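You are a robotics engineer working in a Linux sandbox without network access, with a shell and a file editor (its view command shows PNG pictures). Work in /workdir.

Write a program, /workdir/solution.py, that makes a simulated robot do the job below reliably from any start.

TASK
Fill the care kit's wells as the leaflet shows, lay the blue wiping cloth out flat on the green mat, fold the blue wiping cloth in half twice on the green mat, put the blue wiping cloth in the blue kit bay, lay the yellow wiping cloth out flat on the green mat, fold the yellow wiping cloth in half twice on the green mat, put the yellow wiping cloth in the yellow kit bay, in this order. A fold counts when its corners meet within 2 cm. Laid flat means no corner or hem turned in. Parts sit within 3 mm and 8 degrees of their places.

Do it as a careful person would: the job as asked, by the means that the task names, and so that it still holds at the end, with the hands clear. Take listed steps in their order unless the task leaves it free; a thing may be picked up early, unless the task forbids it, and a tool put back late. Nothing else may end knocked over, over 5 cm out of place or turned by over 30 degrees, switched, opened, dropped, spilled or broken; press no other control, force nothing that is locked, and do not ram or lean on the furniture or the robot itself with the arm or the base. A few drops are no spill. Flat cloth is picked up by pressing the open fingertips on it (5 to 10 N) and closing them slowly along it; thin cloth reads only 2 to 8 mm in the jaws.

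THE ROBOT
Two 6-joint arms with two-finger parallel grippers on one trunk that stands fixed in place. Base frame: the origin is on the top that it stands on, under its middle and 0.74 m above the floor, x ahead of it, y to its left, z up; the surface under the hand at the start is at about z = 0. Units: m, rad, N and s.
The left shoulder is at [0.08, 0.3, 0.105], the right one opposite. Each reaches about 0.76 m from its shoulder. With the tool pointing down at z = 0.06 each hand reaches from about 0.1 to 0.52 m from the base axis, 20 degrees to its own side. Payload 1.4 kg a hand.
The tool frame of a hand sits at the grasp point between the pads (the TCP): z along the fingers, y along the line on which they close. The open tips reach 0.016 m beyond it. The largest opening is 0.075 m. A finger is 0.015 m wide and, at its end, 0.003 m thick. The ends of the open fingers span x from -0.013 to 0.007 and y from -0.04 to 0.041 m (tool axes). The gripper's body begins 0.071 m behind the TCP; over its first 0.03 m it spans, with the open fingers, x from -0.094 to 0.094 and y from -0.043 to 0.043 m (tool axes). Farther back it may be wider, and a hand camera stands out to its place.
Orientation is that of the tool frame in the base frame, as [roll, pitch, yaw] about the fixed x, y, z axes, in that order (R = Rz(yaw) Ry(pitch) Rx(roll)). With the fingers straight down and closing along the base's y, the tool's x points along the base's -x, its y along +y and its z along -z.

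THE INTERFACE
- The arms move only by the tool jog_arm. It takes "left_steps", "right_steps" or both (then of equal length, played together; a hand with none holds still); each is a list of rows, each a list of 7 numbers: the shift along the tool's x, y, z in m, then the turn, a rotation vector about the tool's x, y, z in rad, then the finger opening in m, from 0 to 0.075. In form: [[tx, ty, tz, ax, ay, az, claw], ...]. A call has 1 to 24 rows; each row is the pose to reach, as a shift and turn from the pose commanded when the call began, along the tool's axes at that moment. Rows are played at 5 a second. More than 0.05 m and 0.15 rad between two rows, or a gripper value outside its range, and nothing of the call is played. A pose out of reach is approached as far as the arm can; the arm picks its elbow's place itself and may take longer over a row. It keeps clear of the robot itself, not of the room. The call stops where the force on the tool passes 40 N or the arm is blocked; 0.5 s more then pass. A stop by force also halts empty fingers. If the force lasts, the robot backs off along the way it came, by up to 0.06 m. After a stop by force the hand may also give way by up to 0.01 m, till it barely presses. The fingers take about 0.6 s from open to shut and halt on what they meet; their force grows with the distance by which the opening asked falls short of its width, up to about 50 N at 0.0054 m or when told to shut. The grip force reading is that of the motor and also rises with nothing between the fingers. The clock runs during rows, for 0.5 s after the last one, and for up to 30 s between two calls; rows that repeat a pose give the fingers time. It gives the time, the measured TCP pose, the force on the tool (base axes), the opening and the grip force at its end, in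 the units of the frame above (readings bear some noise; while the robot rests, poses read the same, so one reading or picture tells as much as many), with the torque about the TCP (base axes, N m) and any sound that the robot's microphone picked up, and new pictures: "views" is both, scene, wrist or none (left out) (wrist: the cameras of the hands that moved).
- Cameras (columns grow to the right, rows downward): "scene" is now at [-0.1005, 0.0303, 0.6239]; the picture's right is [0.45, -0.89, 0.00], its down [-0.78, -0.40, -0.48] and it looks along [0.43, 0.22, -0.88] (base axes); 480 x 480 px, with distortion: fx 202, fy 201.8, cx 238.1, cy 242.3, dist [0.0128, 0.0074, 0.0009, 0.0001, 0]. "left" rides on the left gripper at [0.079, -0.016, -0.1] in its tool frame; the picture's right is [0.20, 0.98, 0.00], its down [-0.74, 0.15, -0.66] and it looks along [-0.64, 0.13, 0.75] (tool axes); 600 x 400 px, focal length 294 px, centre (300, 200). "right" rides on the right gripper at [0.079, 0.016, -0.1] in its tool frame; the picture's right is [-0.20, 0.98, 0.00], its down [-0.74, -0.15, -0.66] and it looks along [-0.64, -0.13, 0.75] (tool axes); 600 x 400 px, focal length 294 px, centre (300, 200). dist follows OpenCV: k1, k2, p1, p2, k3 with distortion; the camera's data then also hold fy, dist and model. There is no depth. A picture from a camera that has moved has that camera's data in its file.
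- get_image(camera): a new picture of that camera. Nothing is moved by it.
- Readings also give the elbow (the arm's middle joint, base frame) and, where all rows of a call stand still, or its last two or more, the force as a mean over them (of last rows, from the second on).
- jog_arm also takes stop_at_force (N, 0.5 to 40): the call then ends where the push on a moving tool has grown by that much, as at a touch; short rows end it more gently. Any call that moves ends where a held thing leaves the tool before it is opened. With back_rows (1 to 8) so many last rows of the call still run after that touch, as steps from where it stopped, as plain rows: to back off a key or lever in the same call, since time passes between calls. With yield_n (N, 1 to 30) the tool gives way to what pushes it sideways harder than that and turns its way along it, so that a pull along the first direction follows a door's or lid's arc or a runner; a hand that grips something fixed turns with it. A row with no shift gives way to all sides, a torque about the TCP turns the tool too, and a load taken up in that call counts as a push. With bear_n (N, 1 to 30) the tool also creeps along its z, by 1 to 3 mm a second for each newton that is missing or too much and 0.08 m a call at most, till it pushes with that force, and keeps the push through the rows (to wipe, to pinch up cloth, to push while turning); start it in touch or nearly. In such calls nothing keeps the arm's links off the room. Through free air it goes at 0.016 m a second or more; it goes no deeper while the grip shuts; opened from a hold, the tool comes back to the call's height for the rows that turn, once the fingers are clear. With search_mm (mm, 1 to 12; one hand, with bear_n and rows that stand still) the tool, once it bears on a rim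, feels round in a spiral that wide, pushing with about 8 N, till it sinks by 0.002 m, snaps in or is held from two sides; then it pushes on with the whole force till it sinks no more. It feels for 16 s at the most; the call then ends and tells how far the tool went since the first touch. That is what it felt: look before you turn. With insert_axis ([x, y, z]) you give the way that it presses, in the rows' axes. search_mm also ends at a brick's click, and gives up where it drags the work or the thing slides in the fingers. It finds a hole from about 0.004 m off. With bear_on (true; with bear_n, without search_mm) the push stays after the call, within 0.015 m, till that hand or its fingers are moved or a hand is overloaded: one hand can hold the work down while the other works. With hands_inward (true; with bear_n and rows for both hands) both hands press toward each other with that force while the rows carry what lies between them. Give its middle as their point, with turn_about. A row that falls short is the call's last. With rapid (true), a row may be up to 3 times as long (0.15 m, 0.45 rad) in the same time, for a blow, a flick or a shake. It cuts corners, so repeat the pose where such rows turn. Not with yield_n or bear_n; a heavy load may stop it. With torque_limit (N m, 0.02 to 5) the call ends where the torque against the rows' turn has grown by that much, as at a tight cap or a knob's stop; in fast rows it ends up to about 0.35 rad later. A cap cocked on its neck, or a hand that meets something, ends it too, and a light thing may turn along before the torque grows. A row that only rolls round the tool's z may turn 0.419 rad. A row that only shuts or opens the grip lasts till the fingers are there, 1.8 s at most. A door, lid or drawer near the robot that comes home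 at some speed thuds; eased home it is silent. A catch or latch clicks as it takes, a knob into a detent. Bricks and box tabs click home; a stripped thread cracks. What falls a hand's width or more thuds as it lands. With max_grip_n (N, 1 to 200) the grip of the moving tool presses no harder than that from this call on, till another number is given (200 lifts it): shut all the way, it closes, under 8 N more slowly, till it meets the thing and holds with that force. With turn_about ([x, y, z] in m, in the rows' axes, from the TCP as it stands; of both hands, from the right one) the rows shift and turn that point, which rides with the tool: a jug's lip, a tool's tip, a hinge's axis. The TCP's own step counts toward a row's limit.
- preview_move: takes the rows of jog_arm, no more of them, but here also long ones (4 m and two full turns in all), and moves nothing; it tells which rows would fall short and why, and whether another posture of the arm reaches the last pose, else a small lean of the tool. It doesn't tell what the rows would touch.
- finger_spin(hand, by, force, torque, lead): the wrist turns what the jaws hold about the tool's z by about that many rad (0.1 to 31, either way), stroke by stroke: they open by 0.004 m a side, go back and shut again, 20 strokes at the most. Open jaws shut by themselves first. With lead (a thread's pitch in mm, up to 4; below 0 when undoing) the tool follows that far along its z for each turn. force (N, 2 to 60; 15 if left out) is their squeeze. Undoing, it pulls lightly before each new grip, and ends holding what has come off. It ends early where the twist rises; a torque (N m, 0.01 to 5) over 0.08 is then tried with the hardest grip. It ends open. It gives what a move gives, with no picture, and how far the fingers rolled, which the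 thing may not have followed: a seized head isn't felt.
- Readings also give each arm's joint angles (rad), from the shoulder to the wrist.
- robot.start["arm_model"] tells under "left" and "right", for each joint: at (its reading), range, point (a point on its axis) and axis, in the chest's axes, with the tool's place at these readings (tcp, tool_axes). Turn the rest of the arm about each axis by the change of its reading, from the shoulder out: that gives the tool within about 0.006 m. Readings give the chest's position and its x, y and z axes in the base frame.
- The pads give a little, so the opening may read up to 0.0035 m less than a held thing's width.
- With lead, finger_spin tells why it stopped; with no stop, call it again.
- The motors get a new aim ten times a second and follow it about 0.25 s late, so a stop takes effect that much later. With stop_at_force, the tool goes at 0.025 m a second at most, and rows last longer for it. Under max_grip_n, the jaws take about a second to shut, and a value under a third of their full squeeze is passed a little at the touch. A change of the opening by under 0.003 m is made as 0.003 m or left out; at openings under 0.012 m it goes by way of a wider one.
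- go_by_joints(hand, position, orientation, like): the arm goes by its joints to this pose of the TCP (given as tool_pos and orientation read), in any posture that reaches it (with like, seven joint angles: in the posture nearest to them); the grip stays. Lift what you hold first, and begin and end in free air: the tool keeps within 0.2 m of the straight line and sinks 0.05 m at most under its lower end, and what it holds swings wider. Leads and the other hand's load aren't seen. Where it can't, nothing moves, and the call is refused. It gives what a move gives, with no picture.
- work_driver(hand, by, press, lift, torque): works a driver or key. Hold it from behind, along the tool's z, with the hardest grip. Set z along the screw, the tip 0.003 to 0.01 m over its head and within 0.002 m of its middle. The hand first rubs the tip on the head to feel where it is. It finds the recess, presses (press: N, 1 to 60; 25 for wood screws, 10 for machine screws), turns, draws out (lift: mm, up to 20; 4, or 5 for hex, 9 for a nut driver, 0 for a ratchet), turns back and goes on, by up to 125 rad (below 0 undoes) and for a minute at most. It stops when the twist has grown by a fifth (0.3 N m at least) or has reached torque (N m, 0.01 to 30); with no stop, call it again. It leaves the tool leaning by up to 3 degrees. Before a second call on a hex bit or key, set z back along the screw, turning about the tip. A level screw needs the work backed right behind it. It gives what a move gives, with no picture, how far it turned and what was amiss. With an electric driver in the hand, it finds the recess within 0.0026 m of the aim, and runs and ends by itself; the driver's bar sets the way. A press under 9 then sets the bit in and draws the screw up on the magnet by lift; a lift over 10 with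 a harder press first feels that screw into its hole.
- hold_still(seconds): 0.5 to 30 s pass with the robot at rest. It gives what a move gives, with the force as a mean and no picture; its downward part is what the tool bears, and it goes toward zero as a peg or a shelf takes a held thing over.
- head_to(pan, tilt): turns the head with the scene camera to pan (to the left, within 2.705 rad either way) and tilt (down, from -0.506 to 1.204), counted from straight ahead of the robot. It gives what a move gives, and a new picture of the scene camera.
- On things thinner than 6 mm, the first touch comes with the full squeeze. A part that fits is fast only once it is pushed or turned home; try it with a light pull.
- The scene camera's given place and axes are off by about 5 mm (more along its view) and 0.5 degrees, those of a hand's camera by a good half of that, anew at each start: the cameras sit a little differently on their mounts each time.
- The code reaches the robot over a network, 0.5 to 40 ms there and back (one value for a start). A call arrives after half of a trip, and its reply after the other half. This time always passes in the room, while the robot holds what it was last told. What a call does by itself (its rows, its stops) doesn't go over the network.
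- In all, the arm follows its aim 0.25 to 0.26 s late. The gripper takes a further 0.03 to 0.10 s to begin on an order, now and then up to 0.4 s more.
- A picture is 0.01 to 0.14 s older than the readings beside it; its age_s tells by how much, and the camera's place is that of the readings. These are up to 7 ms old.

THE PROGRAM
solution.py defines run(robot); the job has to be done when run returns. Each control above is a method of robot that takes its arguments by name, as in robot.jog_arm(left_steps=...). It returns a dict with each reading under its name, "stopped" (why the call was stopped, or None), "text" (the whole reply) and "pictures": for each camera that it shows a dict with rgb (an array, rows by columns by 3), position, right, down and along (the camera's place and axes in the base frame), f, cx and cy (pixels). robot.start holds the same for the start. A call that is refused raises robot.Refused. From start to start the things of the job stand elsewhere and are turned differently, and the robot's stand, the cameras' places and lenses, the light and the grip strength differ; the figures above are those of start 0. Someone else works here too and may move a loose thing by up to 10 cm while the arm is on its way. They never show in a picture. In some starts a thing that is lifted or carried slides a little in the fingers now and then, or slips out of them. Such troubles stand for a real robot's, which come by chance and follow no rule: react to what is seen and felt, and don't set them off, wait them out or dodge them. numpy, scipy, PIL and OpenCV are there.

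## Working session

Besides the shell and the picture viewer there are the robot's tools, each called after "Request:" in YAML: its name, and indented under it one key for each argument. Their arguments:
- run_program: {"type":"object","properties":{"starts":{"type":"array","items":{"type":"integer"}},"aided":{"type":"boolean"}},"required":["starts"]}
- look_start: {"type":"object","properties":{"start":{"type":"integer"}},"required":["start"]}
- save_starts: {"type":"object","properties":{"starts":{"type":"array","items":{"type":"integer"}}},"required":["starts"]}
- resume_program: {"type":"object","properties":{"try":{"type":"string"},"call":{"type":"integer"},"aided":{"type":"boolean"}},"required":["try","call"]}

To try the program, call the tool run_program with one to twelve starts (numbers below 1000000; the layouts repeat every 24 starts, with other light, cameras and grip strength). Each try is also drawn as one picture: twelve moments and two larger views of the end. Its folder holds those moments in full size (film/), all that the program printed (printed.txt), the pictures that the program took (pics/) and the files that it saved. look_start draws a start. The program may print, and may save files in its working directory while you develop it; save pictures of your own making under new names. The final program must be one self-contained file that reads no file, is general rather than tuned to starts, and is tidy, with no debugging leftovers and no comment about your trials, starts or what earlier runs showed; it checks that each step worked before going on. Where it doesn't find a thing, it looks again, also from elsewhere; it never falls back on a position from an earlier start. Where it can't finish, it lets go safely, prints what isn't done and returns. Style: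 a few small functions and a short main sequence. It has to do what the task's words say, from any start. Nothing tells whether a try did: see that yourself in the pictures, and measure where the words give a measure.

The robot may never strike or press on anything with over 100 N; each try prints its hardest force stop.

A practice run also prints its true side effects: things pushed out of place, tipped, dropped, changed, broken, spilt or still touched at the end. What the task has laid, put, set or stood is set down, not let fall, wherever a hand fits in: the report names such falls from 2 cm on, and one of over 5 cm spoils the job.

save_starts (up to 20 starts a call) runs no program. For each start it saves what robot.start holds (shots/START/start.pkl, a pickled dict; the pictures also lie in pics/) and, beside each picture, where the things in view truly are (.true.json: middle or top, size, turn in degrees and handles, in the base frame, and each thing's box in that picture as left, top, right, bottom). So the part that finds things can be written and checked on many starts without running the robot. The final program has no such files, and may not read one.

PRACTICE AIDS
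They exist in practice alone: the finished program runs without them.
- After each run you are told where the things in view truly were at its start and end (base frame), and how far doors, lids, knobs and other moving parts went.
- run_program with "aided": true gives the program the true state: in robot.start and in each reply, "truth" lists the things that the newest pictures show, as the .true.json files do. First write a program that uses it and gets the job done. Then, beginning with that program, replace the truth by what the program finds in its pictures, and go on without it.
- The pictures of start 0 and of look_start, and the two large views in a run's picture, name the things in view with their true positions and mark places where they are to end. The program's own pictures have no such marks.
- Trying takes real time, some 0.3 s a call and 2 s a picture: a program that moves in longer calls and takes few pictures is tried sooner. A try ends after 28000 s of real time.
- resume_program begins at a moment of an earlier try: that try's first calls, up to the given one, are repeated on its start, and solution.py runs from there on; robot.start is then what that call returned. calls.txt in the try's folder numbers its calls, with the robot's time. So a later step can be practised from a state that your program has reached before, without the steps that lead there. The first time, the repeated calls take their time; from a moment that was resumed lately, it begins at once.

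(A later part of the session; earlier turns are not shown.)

View /workdir/tmp/a.png

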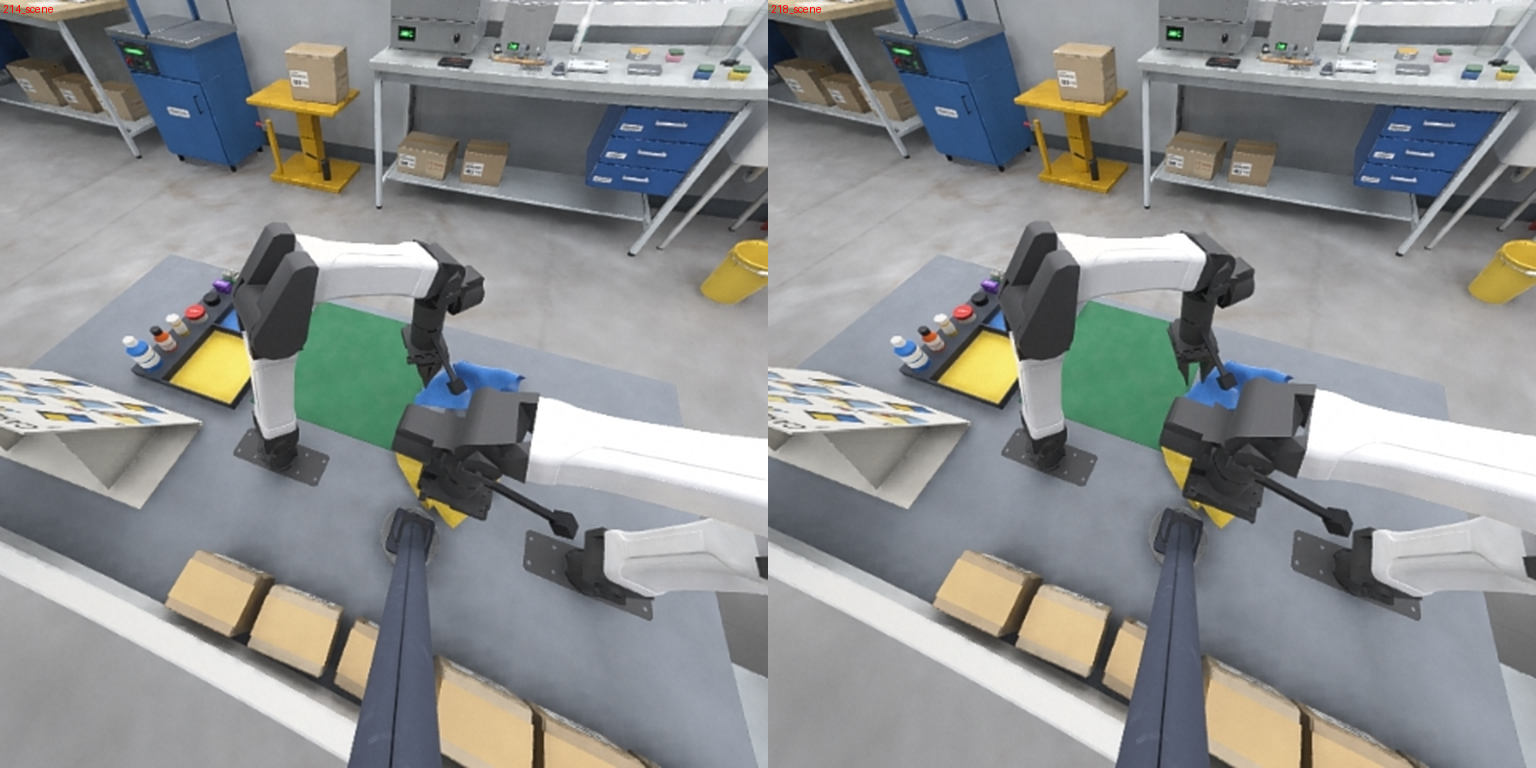

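```bash
cd /workdir && ls -la . src dev && wc -l src/*.py
```

```text
.:
total 96
drwxr-xr-x  9 agent agent  4096 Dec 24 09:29 .
drwxr-xr-x 22 root  root   4096 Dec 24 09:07 ..
drwxr-xr-x  2 agent agent  4096 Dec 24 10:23 dev
drwxr-xr-x  2 agent agent  4096 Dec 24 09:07 pics
drwxr-xr-x 23 agent agent  4096 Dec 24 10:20 runs
drwxr-xr-x 26 agent agent  4096 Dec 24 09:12 shots
-rw-r--r--  1 agent agent 55498 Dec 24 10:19 solution.py
drwxr-xr-x  2 agent agent  4096 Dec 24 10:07 src
drwxr-xr-x  3 agent agent  4096 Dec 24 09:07 start0
drwxr-xr-x  2 agent agent  4096 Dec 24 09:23 tmp

dev:
total 104
drwxr-xr-x 2 agent agent 4096 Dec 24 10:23 .
drwxr-xr-x 9 agent agent 4096 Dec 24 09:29 ..
-rwxr-xr-x 1 agent agent  258 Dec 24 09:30 build.sh
-rw-r--r-- 1 agent agent 5392 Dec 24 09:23 cal0.py
-rw-r--r-- 1 agent agent 1862 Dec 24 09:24 cal1.py
-rw-r--r-- 1 agent agent 2795 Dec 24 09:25 cal2.py
-rw-r--r-- 1 agent agent 1838 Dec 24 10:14 dry.py
-rw-r--r-- 1 agent agent 1004 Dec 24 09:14 e1.py
-rw-r--r-- 1 agent agent 1422 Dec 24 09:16 e2.py
-rw-r--r-- 1 agent agent 2077 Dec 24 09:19 e3.py
-rw-r--r-- 1 agent agent  822 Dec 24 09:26 e4.py
-rw-r--r-- 1 agent agent 4445 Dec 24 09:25 kin0.py
-rw-r--r-- 1 agent agent 4156 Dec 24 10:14 log.py
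-rw-r--r-- 1 agent agent  568 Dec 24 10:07 log_cloth.py
-rw-r--r-- 1 agent agent 1464 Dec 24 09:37 log_parts.py
-rw-r--r-- 1 agent agent 1679 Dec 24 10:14 m_c1.py
-rw-r--r-- 1 agent agent 2215 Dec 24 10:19 m_c2.py
-rw-r--r-- 1 agent agent  839 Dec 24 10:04 m_stiff.py
-rwxr-xr-x 1 agent agent  581 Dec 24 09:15 mont.py
-rw-r--r-- 1 agent agent 1902 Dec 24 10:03 off.py
-rw-r--r-- 1 agent agent  425 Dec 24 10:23 plays.py
-rw-r--r-- 1 agent agent   83 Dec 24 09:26 quiet.py
-rw-r--r-- 1 agent agent  678 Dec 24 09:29 viz.py

src:
total 64
drwxr-xr-x 2 agent agent  4096 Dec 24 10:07 .
drwxr-xr-x 9 agent agent  4096 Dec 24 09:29 ..
-rw-r--r-- 1 agent agent  1982 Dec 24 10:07 cloth.py
-rw-r--r-- 1 agent agent 27738 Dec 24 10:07 core.py
-rw-r--r-- 1 agent agent   207 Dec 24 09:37 main.py
-rw-r--r-- 1 agent agent 17375 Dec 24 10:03 parts.py
   41 src/cloth.py
  531 src/core.py
    8 src/main.py
  322 src/parts.py
  902 total
```

```bash
cd /workdir && cat src/core.py
```

```text
"""Fills the care kit's wells, then spreads, folds and stows the two wiping cloths."""
import itertools
from collections import namedtuple

import cv2
import numpy as np
from scipy import ndimage
from scipy.spatial.transform import Rotation

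UP = np.array([0.0, 0.0, 1.0])
OPEN = 0.075
TIP = np.array([-0.003, 0.0, 0.016])
MAT_HALF, MAT_TOP = 0.185, 0.002

# The tray's frame lies midway between its bays: x towards the blue bay, y towards the wells.
TRAY_BOX, TRAY_TOP, TRAY_FLOOR = (-0.196, 0.196, -0.0985, 0.1825), 0.024, 0.0045
BAY_HALF, PAD_HALF, WELL_ROW, WELL_PLAY = 0.095, 0.091, 0.142, 0.0008
HIDDEN, SHADE, BLACK, WHITE, RED, ORANGE, YELLOW, GREEN, DEEP_GREEN, BLUE, PURPLE = range(11)
BAY_X = {BLUE: 0.097, YELLOW: -0.097}

# The parts in the leaflet's order. A band is (foot, top, half length, half width, colour).
Part = namedtuple("Part", "name well_x round grip_z bands")
PARTS = (
    Part("cleaner bottle", -0.1627, True, 0.058, ((0, .033, .021, .021, BLUE), (.033, .074, .021, .021, WHITE),
                                                  (.074, .082, .021, .021, BLUE), (.094, .110, .011, .011, WHITE))),
    Part("defoamer bottle", -0.1038, True, 0.040, ((0, .023, .016, .016, ORANGE), (.023, .054, .016, .016, WHITE),
                                                   (.054, .061, .016, .016, ORANGE), (.070, .085, .010, .010, BLACK))),
    Part("test strip tube", -0.0528, True, 0.050, ((0, .029, .013, .013, YELLOW), (.029, .056, .013, .013, WHITE),
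                                                   (.056, .062, .013, .013, YELLOW), (.062, .074, .014, .014, WHITE))),
    Part("grease pot", 0.0063, True, 0.022, ((0, .033, .023, .023, WHITE), (.033, .044, .024, .024, RED))),
    Part("drain stopper", 0.0712, True, 0.022, ((0, .027, .018, .018, BLACK), (.027, .040, .0203, .0203, BLACK))),
    Part("fuse case", 0.1242, False, 0.024, ((0, .036, .022, .011, PURPLE), (.036, .046, .023, .012, PURPLE))),
    Part("hand brush", 0.1722, False, 0.019, ((0, .028, .028, .015, DEEP_GREEN), (.028, .044, .025, .012, WHITE))),
)


class Trouble(Exception):
    """A step did not come out as it should."""


# ---------------------------------------------------------------- geometry

def frame(shift=(0, 0, 0), turn=(0, 0, 0)):
    """Homogeneous transforms from shifts and rotation vectors; both may be stacks."""
    shift, turn = np.broadcast_arrays(np.asarray(shift, float), np.asarray(turn, float))
    out = np.zeros(shift.shape[:-1] + (4, 4))
    out[..., :3, :3] = Rotation.from_rotvec(turn.reshape(-1, 3).copy()).as_matrix().reshape(turn.shape + (3,))
    out[..., :3, 3], out[..., 3, 3] = shift, 1
    return out


def level(x, y, yaw=0.0, z=0.0):
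    return frame((x, y, z), (0, 0, yaw))


def apply(pose, points):
    return np.asarray(points) @ np.swapaxes(pose[..., :3, :3], -1, -2) + (
        pose[..., :3, 3] if np.ndim(points) == 1 else pose[..., None, :3, 3])


def turn_of(pose):
    return Rotation.from_matrix(pose[..., :3, :3]).as_rotvec()


def raised(pose, by):
    return frame(UP * by) @ pose


def heading(vector):
    return np.arctan2(vector[..., 1], vector[..., 0])


def ahead(yaw):
    return np.stack([np.cos(yaw), np.sin(yaw), np.zeros_like(yaw)], -1)


def wrap(angle, period=2 * np.pi):
    return (angle + period / 2) % period - period / 2


def norm(vector):
    return np.linalg.norm(vector, axis=-1)


def unit(vector):
    return vector / (norm(vector)[..., None] + 1e-12)


def hand_pose(tip, yaw, tilt):
    """The tool with its fingertips at `tip`, its camera facing `yaw` and its fingers leaning that way by `tilt`."""
    yaw, tilt = np.asarray(yaw, float)[..., None], np.asarray(tilt, float)[..., None]
    return frame(tip, yaw * UP) @ frame(turn=(np.pi - tilt) * [0, 1, 0]) @ frame(-TIP)


def between(first, last, count):
    """`count` poses on the straight way from `first` (left out) to `last`."""
    share = np.arange(1, count + 1)[:, None] / count
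    step = np.linalg.inv(first) @ last
    return first @ frame(share * step[:3, 3], share * turn_of(step))


# ---------------------------------------------------------------- arms

class Arm:
    """One arm's kinematics, as read and as corrected by the errors that the pictures reveal."""
    JOINTS = [0, 1, 3, 4, 5, 6]
    STIFFNESS = np.array([80, 80, 80, 10, 10, 10])
    # Joint zeros, sag, backlash, the base's place and the camera's mount.
    ERROR_SPREAD = np.r_[.008, .012, .015, .03, .03, .03, [.015] * 3, [.05] * 3, [.002] * 6,
                         [.003] * 3, .006, .015, .004, [.003] * 3, [.005] * 3]

    def __init__(self, side, start, errors):
        self.side, self.errors = side, errors
        model, chest = start["arm_model"][side], np.array(start["chest position"])
        self.at, self.limits, self.axes = (np.array(model[key])[self.JOINTS] for key in ("at", "range", "axis"))
        self.points = np.array(model["point"])[self.JOINTS] + chest
        self.tool = frame(model["tcp"] + chest, Rotation.from_matrix(np.transpose(model["tool_axes"])).as_rotvec())
        self.base = self.points[0] * [1, 1, 0]
        self.straighten()
        self.read(start)
        self.mount = np.linalg.inv(self.chain(self.q)[-1] @ self.tool) @ camera_pose(start["pictures"][side])
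        self.command, self.goal, self.grip = self.q, self.q, OPEN

    def straighten(self):
        """Restates the model with the arm pointing ahead and the wrist in its plane, as `inverse` needs it."""
        straight = np.r_[0, self.at[1:4], self.limits[4].mean(), 0]
        links = self.chain(straight)
        self.points = np.array([apply(link, point) for link, point in zip(links, self.points)])
        self.axes = np.array([link[:3, :3] @ axis for link, axis in zip(links, self.axes)])
        self.at, self.tool = straight, links[-1] @ self.tool
        self.wrist = self.points[5] + self.axes[5] * ((self.points[4] - self.points[5]) @ self.axes[5])

    def read(self, reply):
        self.q = np.array(reply[self.side + "_joint angles"])[self.JOINTS]
        self.width = reply[self.side + "_gripper_width"]

    def chain(self, q):
        turns = frame(self.points, (q - self.at)[..., None] * self.axes) @ frame(-self.points)
        return list(itertools.accumulate(np.moveaxis(turns, -3, 0), np.matmul))

    def inverse(self, pose):
        """Joint angles for poses as read; NaN where the arm is too short."""
        wrist = apply(pose @ np.linalg.inv(self.tool), self.wrist) - self.base
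        swing = heading(wrist)
        rest = (np.linalg.inv(frame(turn=swing[..., None] * UP) @ self.tool) @ pose)[..., :3, :3]
        pitch = np.arctan2(rest[..., 0, 2], rest[..., 2, 2])
        yaw, roll = np.arcsin(-rest[..., 1, 2].clip(-1, 1)), np.arctan2(rest[..., 1, 0], rest[..., 1, 1])
        knots = (np.vstack([self.points[1:4], self.wrist]) - self.base) @ [1, 0, 1j]
        upper, fore, hand = np.diff(knots)
        span = norm(wrist[..., :2]) + 1j * wrist[..., 2] - hand * np.exp(-1j * pitch) - knots[0]
        with np.errstate(invalid="ignore"):
            bend = np.arccos((abs(upper) ** 2 + abs(span) ** 2 - abs(fore) ** 2) / (2 * abs(upper) * abs(span)))
            elbow = abs(upper) * np.exp(1j * (np.angle(span) + bend))
            first, second = np.angle(upper / elbow), np.angle(fore / (span - elbow))
        signs = np.sign([self.axes[0, 2], 1, 1, 1, self.axes[4] @ self.tool[:3, 0], self.axes[5] @ self.tool[:3, 2]])
        return self.at + signs * np.stack([swing, first, second - first, pitch - second, yaw, roll], -1)

    def levers(self, q, spot):
        """The joints' torques for each newton that pulls down at this spot of the hand."""
        links = self.chain(q)
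        return np.stack([np.cross(apply(links[-1], spot) - apply(link, point), link[..., :3, :3] @ axis)[..., 2]
                         for link, point, axis in zip(links, self.points, self.axes)], -1)

    def true_pose(self, q, errors=None, lag=0.0):
        zero, sag, backlash, base, _ = np.split(self.errors if errors is None else errors, 5, -1)
        levers = self.levers(q, self.wrist + 0.06 * self.tool[:3, 2])
        bent = self.chain(q + zero + sag * levers + backlash * np.tanh(lag / 0.002))[-1] @ self.tool
        return frame(self.base + base[..., :3], base[..., 3:]) @ frame(-self.base) @ bent

    def camera(self, errors):
        mount = frame(errors[..., 24:27], errors[..., 27:30])
        return self.true_pose(self.q, errors, self.command - self.q) @ self.mount @ mount

    @property
    def pose(self):
        """Where the tool truly is."""
        return self.true_pose(self.q, lag=self.command - self.q)

    @property
    def aim(self):
        """Where the tool was last sent."""
        return self.true_pose(self.goal)

    def solve(self, pose):
        """Joint angles that truly bring the tool to these poses."""
        q = self.inverse(pose)
        for _ in range(3):
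            near = np.where(np.isnan(q), self.at, q)
            q = self.inverse(self.chain(near)[-1] @ self.tool @ np.linalg.inv(self.true_pose(near)) @ pose)
        return q

    def room(self, pose):
        """How far (rad) the joints stay from their ends at these poses; below zero where they are out of reach."""
        q = self.solve(pose)
        return np.nan_to_num(np.minimum(q - self.limits[:, 0] - [0, 0, .2, 0, .2, 0],
                                        self.limits[:, 1] - q - [0, 0, .2, 0, .2, 0]).min(-1), nan=-9.0)

    def leaned(self, pose, room=0.04):
        """The pose, with the fingers leaning outward about their tips as far as the joints need."""
        tip = apply(pose, TIP)
        leans = np.radians(np.arange(0, 100, 1.0))[:, None] * unit(np.cross(tip - self.base, UP))
        options = frame(tip, leans) @ frame(-tip) @ pose
        fits = self.room(options) > room
        if not fits.any():
            raise Trouble(f"the {self.side} hand does not reach {tip.round(2)}")
        return options[fits.argmax()]

    def rows(self, path, grips):
        steps = np.linalg.inv(self.chain(self.command)[-1] @ self.tool) @ self.chain(path)[-1] @ self.tool
        return np.c_[steps[:, :3, 3], turn_of(steps), np.clip(grips, 0, OPEN)].tolist()


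# ---------------------------------------------------------------- pictures

def camera_pose(picture):
    axes = np.transpose([picture["right"], picture["down"], picture["along"]])
    return frame(picture["position"], Rotation.from_matrix(axes).as_rotvec())


def colour_labels(rgb):
    hue, saturation, value = cv2.split(cv2.cvtColor(rgb / np.float32(255), cv2.COLOR_RGB2HSV))
    by_hue = np.array([RED, ORANGE, YELLOW, GREEN, BLUE, PURPLE, RED], np.uint8)
    labels = by_hue[np.digitize(hue, [9, 33, 75, 180, 238, 310])]
    plain = (saturation < np.where(labels == BLUE, 0.42, 0.3)) | (saturation * value < np.where(labels == BLUE, .13, .08))
    labels[plain] = np.where(value[plain] < 0.43, BLACK, WHITE)
    if (labels == GREEN).sum() > 2000:
        labels[(labels == GREEN) & (saturation > np.percentile(saturation[labels == GREEN], 30) + 0.15)] = DEEP_GREEN
    return labels


def finger_corners(width, side):
    """The corners of one finger in the tool's frame."""
    ends = (((-0.008, 0.002), 0.003, 0.016), ((-0.075, 0.010), 0.026, -0.062), ((-0.09, 0.008), 0.022, -0.085))
    return np.array([(x, side * (width / 2 + y), z) for xs, thick, z in ends for x in xs for y in (0, thick)])


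class View:
    """A picture with its colours labelled and its camera's true pose."""

    def __init__(self, picture, arm=None):
        self.focal = np.array([picture["f"], picture.get("fy", picture["f"])])
        self.centre = np.array([picture["cx"], picture["cy"]]) - 0.5
        self.pose, rgb = camera_pose(picture), np.ascontiguousarray(picture["rgb"])
        if "dist" in picture:
            matrix = np.vstack([np.c_[np.diag(self.focal), self.centre], [0, 0, 1]])
            rgb = cv2.undistort(rgb, matrix, np.array(picture["dist"], float))
        self.rgb = cv2.GaussianBlur(rgb.astype(np.float32), (0, 0), 0.7)
        self.labels = colour_labels(self.rgb)
        if arm:
            self.hide_hand(self.pose @ np.linalg.inv(arm.mount @ frame(arm.errors[24:27], arm.errors[27:])), arm.width)

    def hide_hand(self, tool, width):
        near = np.zeros(self.labels.shape, np.uint8)
        near[int(0.8 * len(near)):] = 1
        for side in (-1, 1):
            outline = self.project(apply(tool, finger_corners(width, side)))
            cv2.fillConvexPoly(near, cv2.convexHull(outline.astype(np.int32)), 1)
        dark = (self.labels == BLACK) & (cv2.dilate(near, np.ones((21, 21))) > 0)
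        self.labels[dark | (cv2.erode(near, np.ones((13, 13))) > 0)] = HIDDEN

    @property
    def eye(self):
        return self.pose[:3, 3]

    def project(self, points, pose=None):
        local = apply(np.linalg.inv(self.pose if pose is None else pose), points)
        return (local[..., :2] / np.maximum(local[..., 2:], 1e-4) * self.focal + self.centre).clip(-9999, 9999)

    def ground(self, pixels, height):
        """Where the rays through these pixels meet the level `height`."""
        flat = (np.asarray(pixels, float) - self.centre) / self.focal
        rays = np.concatenate([flat, np.ones_like(flat[..., :1])], -1) @ self.pose[:3, :3].T
        return self.eye + rays * (height - self.eye[2]) / np.minimum(rays[..., 2:], -1e-3)

    def label_at(self, pixels):
        column, row = np.moveaxis(np.rint(pixels).astype(int), -1, 0)
        rows, columns = self.labels.shape
        inside = (column >= 0) & (column < columns) & (row >= 0) & (row < rows)
        return np.where(inside, self.labels[row.clip(0, rows - 1), column.clip(0, columns - 1)], HIDDEN)

    def edges(self, points, tangents, outward, colours, reach):
        """Seeks each model point's edge within `reach` pixels. SHADE stands for an edge that is darker inside.

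        Gives which edges were found, their pixels and their normals."""
        pixels = self.project(points)
        normals = unit((self.project(points + 1e-4 * tangents) - pixels) @ [[0, 1], [-1, 0]])
        normals *= np.sign(((self.project(points + 1e-4 * outward) - pixels) * normals).sum(1))[:, None]
        offsets = np.arange(-np.ceil(reach) - 3, np.ceil(reach) + 3.1, 0.5)
        track = (pixels[:, None] + normals[:, None] * offsets[:, None]).astype(np.float32)
        rgb, labels = cv2.remap(self.rgb, track, None, cv2.INTER_LINEAR), self.label_at(track)
        change, inner, outer, own = rgb[:, 7:-5] - rgb[:, 5:-7], labels[:, :-12], labels[:, 12:], colours[:, None]
        strength = np.where(own == SHADE, change.mean(2), np.abs(change) @ [0.3, 0.5, 0.2])
        fits = np.where(own == SHADE, np.maximum(inner, outer) <= WHITE,
                        (inner == own) & ((outer != own) | (own == DEEP_GREEN)))
        fits &= (np.minimum(inner, outer) != HIDDEN) & (strength >= ndimage.maximum_filter1d(strength, 3).clip(4))
        best = np.where(fits, strength, 0)[:, 1:-1].argmax(1) + 1
        every = np.arange(len(points))
        before, peak, after = (strength[every, best + k] for k in (-1, 0, 1))
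        offset = offsets[best + 6] + 0.25 * (before - after) / np.minimum(before - 2 * peak + after, -1e-6)
        found = fits[every, best]
        return found, (pixels + normals * offset[:, None])[found], normals[found]


def robust_step(slopes, misses, stiffness, drift, reach):
    """A change of parameters that removes the pixel misses, held back by a prior and deaf to outliers."""
    step = np.zeros(len(drift))
    for scale in reach * np.array([1, 0.5, 0.25, 0.15, 0.15]):
        weights = 1 / (1 + ((misses + slopes @ step) / scale) ** 2) ** 2 / max(1, reach / 4) ** 2
        certainty = stiffness + slopes.T @ (slopes * weights[:, None])
        step = -np.linalg.solve(certainty, slopes.T @ (weights * misses) + stiffness @ drift)
    return step, certainty


def box_outline(left, right, near, far, count):
    """Points on a rectangle's sides, clear of its corners, and their outward directions."""
    outward = np.repeat(ahead(np.arange(4) * np.pi / 2).round(), count, 0)
    square = outward + np.cross(UP, outward) * np.tile(np.linspace(-0.85, 0.85, count), 4)[:, None]
    return square * [(right - left) / 2, (far - near) / 2, 0] + [(left + right) / 2, (near + far) / 2, 0], outward


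def mat_edges(eye):
    points, outward = box_outline(-MAT_HALF, MAT_HALF, -MAT_HALF, MAT_HALF, 40)
    points[:, 2] = np.where(((eye - points) * outward).sum(1) < 0, MAT_TOP, 0)
    return points, outward, np.full(len(points), GREEN)


def tray_edges(eye):
    points, outward = box_outline(*TRAY_BOX, 30)
    points[:, 2] = np.where(((eye - points) * outward).sum(1) < 0, TRAY_TOP, 0)
    edges = [(points, outward, SHADE)]
    for colour, x in BAY_X.items():
        points, outward = box_outline(x - PAD_HALF, x + PAD_HALF, -PAD_HALF, PAD_HALF, 16)
        seen = ((eye - points) * outward).sum(1) < 0.1 * eye[2]
        edges.append((points[seen] + UP * TRAY_FLOOR, outward[seen], colour))
    for part in PARTS:
        along, across = np.add(part.bands[0][2:4], WELL_PLAY)
        ring = ahead(np.arange(20) * np.pi / 10)
        points, outward = (ring * along, ring) if part.round else box_outline(-across, across, -along, along, 5)
        edges.append((points + [part.well_x, WELL_ROW, TRAY_TOP], outward, SHADE))
    points, outward, colours = zip(*edges)
    return np.vstack(points), np.vstack(outward), np.repeat(colours, [len(group) for group in points])


# ---------------------------------------------------------------- the robot at its table

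class Rig:
    """Moves the arms and takes pictures. Each picture of the mat or the tray refines one joint estimate of
    their places and of the arms' and cameras' errors."""
    LEFT, RIGHT, SCENE, MAT, TRAY, SHOT = (slice(a, b) for a, b in itertools.pairwise((0, 30, 60, 66, 69, 72, 78)))
    SPREAD = np.r_[Arm.ERROR_SPREAD, Arm.ERROR_SPREAD, .006, .006, .012, [.01] * 3, [.02, .02, .06] * 2,
                   [.0007] * 3, [.003] * 3]

    def __init__(self, robot):
        self.robot = robot
        self.state, self.doubt = np.zeros(len(self.SPREAD)), np.diag(self.SPREAD ** 2)
        self.left = Arm("left", robot.start, self.state[self.LEFT])
        self.right = Arm("right", robot.start, self.state[self.RIGHT])
        self.arms = (self.left, self.right)

    @property
    def mat(self):
        return level(*self.state[self.MAT])

    @property
    def tray(self):
        return level(*self.state[self.TRAY])

    def snap(self, arm=None):
        name = arm.side if arm else "scene"
        return View(self.robot.get_image(camera=name)["pictures"][name], arm)

    def look(self, arm=None):
        return self.register(self.snap(arm), arm)

    def register(self, view, arm):
        """Fits the edges of the mat and the tray to the view, and gives it back with its true pose."""
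        given = view.pose

        def camera(state):
            scene, shot = state[..., self.SCENE], state[..., self.SHOT]
            pose = (arm.camera(state[..., self.LEFT if arm is self.left else self.RIGHT]) if arm
                    else given @ frame(scene[..., :3], scene[..., 3:]))
            return pose @ frame(shot[..., :3], shot[..., 3:])

        self.state[self.SHOT] = self.doubt[self.SHOT] = self.doubt[:, self.SHOT] = 0
        self.doubt[self.SHOT, self.SHOT] = np.diag(self.SPREAD[self.SHOT] ** 2)
        prior, stiffness = self.state.copy(), np.linalg.inv(self.doubt)
        for reach in (32, 16, 8, 4, 3, 2.5):
            states = self.state + 1e-6 * np.eye(len(prior) + 1, len(prior), -1)
            cameras = camera(states)
            view.pose = cameras[0]
            misses = np.hstack([self.edge_misses(view, cameras, states[:, part], model, reach)
                                for part, model in ((self.MAT, mat_edges), (self.TRAY, tray_edges))])
            slopes = (misses[1:] - misses[0]).T / 1e-6
            expected = np.sqrt(((slopes @ self.doubt) * slopes).sum(1))
            likely = np.abs(misses[0] - slopes @ (self.state - prior)) < 3.5 * expected + 1
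            step, certainty = robust_step(slopes[likely], misses[0, likely], stiffness, self.state - prior, reach)
            self.state += step
        self.doubt, view.pose = np.linalg.inv(certainty), camera(self.state)
        return view

    @staticmethod
    def edge_misses(view, cameras, places, model, reach):
        places = frame(places * [1, 1, 0], places * UP)
        local, outward, colours = model(apply(np.linalg.inv(places[0]), view.eye))
        if reach > 8:
            local, outward, colours = (values[colours != SHADE] for values in (local, outward, colours))
        outward = outward @ places[0, :3, :3].T
        found, pixels, normals = view.edges(apply(places[0], local), np.cross(UP, outward), outward, colours, reach)
        return ((view.project(apply(places, local[found]), cameras) - pixels) * normals).sum(-1)

    def jog(self, **arguments):
        reply = self.robot.jog_arm(**arguments)
        for arm in self.arms:
            arm.read(reply)
        return reply

    def play(self, paths, grips=None, trimmed=False, **options):
        """Plays joint paths, one for each arm that moves. `trimmed` keeps the correction that `settle` found."""
        count = len(next(iter(paths.values())))
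        grips = {arm: np.broadcast_to((grips or {}).get(arm, arm.grip), count) for arm in paths}
        trims = {arm: (arm.command - arm.goal) * trimmed for arm in paths}
        if any(np.isnan(path).any() for path in paths.values()):
            raise Trouble("a move leads out of reach")
        paths = {arm: np.clip(path, *(arm.limits + [0.005, -0.005]).T) for arm, path in paths.items()}
        for chunk in np.array_split(np.arange(count), -(-count // 24)):
            rows = {arm.side + "_steps": arm.rows(path[chunk] + trims[arm], grips[arm][chunk])
                    for arm, path in paths.items()}
            stopped = self.jog(**rows, **options)["stopped"]
            for arm, path in paths.items():
                arm.goal, arm.grip = arm.q if stopped else path[chunk[-1]], grips[arm][chunk[-1]]
                arm.command = arm.q if stopped else arm.goal + trims[arm]
            if stopped:
                raise Trouble(stopped)

    def move(self, ways, speed=0.15, grips=None, rest=0, **options):
        """Takes each arm in straight lines through its list of poses, the arms keeping time with each other."""
        ways = {arm: np.array([arm.aim, *poses]) for arm, poses in ways.items()}
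        steps = np.array([np.linalg.inv(way[:-1]) @ way[1:] for way in ways.values()])
        turns = norm(turn_of(steps.reshape(-1, 4, 4))).reshape(len(ways), -1)
        counts = np.ceil(np.maximum(norm(steps[..., :3, 3]) * 5 / speed, turns / 0.12).max(0) + 1e-6).astype(int)
        paths = {arm: arm.solve(np.concatenate([*map(between, way, way[1:], counts), *[way[-1:]] * rest]))
                 for arm, way in ways.items()}
        self.play(paths, grips, **options)

    def swing(self, poses, grips=None):
        """Takes each arm to its pose by turning the joints evenly; for free air."""
        goals = {arm: arm.solve(pose) for arm, pose in poses.items()}
        if any(np.isnan(goal).any() for goal in goals.values()):
            raise Trouble("a pose is out of reach")
        count = 1
        for arm, goal in goals.items():
            way = arm.chain(np.linspace(arm.command, goal, 21))[-1] @ arm.tool
            steps = np.linalg.inv(way[:-1]) @ way[1:]
            count = max(count, 20 * norm(steps[:, :3, 3]).max() / 0.047, 20 * norm(turn_of(steps)).max() / 0.14)
        shares = np.r_[np.linspace(0, 1, int(count) + 2)[1:], 1][:, None]
        self.play({arm: arm.command + shares * (goal - arm.command) for arm, goal in goals.items()}, grips)

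    def set_grip(self, arm, widths, **options):
        self.play({arm: np.tile(arm.goal, (len(widths), 1))}, {arm: widths}, trimmed=True, **options)

    def press(self, arms, force):
        """Has the fingertips bear straight down with this force, by winding up the soft joints."""
        goals = {arm: arm.goal for arm in arms}
        self.play({arm: goal + np.outer((0.5, 1), force * arm.levers(goal, apply(arm.tool, TIP)) / arm.STIFFNESS)
                   for arm, goal in goals.items()})
        for arm, goal in goals.items():
            arm.goal = goal

    def settle(self, arm, pose):
        """Works the joints' friction and the load's sag off, until the fingertips are at the pose."""
        goal = arm.solve(pose)
        for _ in range(4):
            if norm(apply(arm.pose, TIP) - apply(pose, TIP)) < 0.0012:
                break
            self.play({arm: (arm.command + 0.7 * np.clip(goal - arm.q, -0.03, 0.03))[None]})
        arm.goal = goal

    def viewpoint(self, arm, eye, target):
        """A pose that shows `target` in the free part of the hand's picture, from `eye` or a little lower."""
        for drop in np.arange(0, 0.15, 0.02):
            place = np.asarray(eye) - UP * drop
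            sight = unit(np.asarray(target) - place)
            facing = Rotation.align_vectors([sight], [[0, -0.22, 1]])[0].as_rotvec()
            rolls = np.linspace(0, 2 * np.pi, 72, endpoint=False)[:, None] * sight
            poses = frame(place, rolls) @ frame(turn=facing) @ np.linalg.inv(arm.mount)
            poses = poses[arm.room(poses) > 0.04]
            if len(poses):
                return poses[np.abs(arm.solve(poses) - arm.goal).max(1).argmin()]
        raise Trouble(f"the {arm.side} camera cannot look at {np.round(target, 2)}")

    def look_from(self, arm, eye, target):
        self.swing({arm: self.viewpoint(arm, eye, target)}, {arm: OPEN})
        return self.look(arm)


def patches(view, colour, height):
    """The patches of one colour on the table, seen at that height, as (area, points), the largest first."""
    step = 0.004
    grid = np.stack(np.meshgrid(np.arange(0, 0.65, step), np.arange(-0.5, 0.95, step), [height]), -1)[:, :, 0]
    marks, count = ndimage.label(ndimage.binary_opening(view.label_at(view.project(grid)) == colour))
    found = [grid[marks == mark] for mark in range(1, count + 1)]
    return sorted(((len(points) * step ** 2, points) for points in found), key=lambda patch: -patch[0])


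def find_square(view, colour, side, fill):
    """The middle and the turn of a square patch of that colour and size, or None."""
    for area, points in patches(view, colour, MAT_TOP):
        middle, sides, angle = cv2.minAreaRect(points[:, :2].astype(np.float32))
        if np.abs(np.divide(sides, side) - 1).max() < 0.17 and area > fill * np.prod(sides):
            return np.r_[middle, wrap(np.radians(angle), np.pi / 2)]
    return None


def find_mat_and_tray(rig):
    """Finds both in the scene camera's picture, with the left arm turned out of its way."""
    rig.robot.head_to(pan=0.35, tilt=1.0)
    rig.move({arm: [arm.leaned(raised(arm.aim, 0.1))] for arm in rig.arms})
    squares = {}
    for swing in (-0.7, 0.9, -0.95, 0.5):
        rig.swing({rig.left: hand_pose(rig.left.base + 0.48 * ahead(swing) + 0.2 * UP, swing, 0.65)})
        view = rig.snap()
        for colour, side, fill in ((GREEN, 2 * MAT_HALF, 0.6), (BLUE, 2 * PAD_HALF, 0.7), (YELLOW, 2 * PAD_HALF, 0.7)):
            square = find_square(view, colour, side, fill)
            if square is not None:
                squares[colour] = square
        if len(squares) == 3 and abs(norm((squares[BLUE] - squares[YELLOW])[:2]) - 2 * BAY_X[BLUE]) < 0.03:
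            rig.state[rig.MAT] = squares[GREEN]
            rig.state[rig.TRAY] = *(squares[BLUE] + squares[YELLOW])[:2] / 2, heading(squares[BLUE] - squares[YELLOW])
            return rig.register(view, None)
    raise Trouble("the mat and the tray were not found")
```

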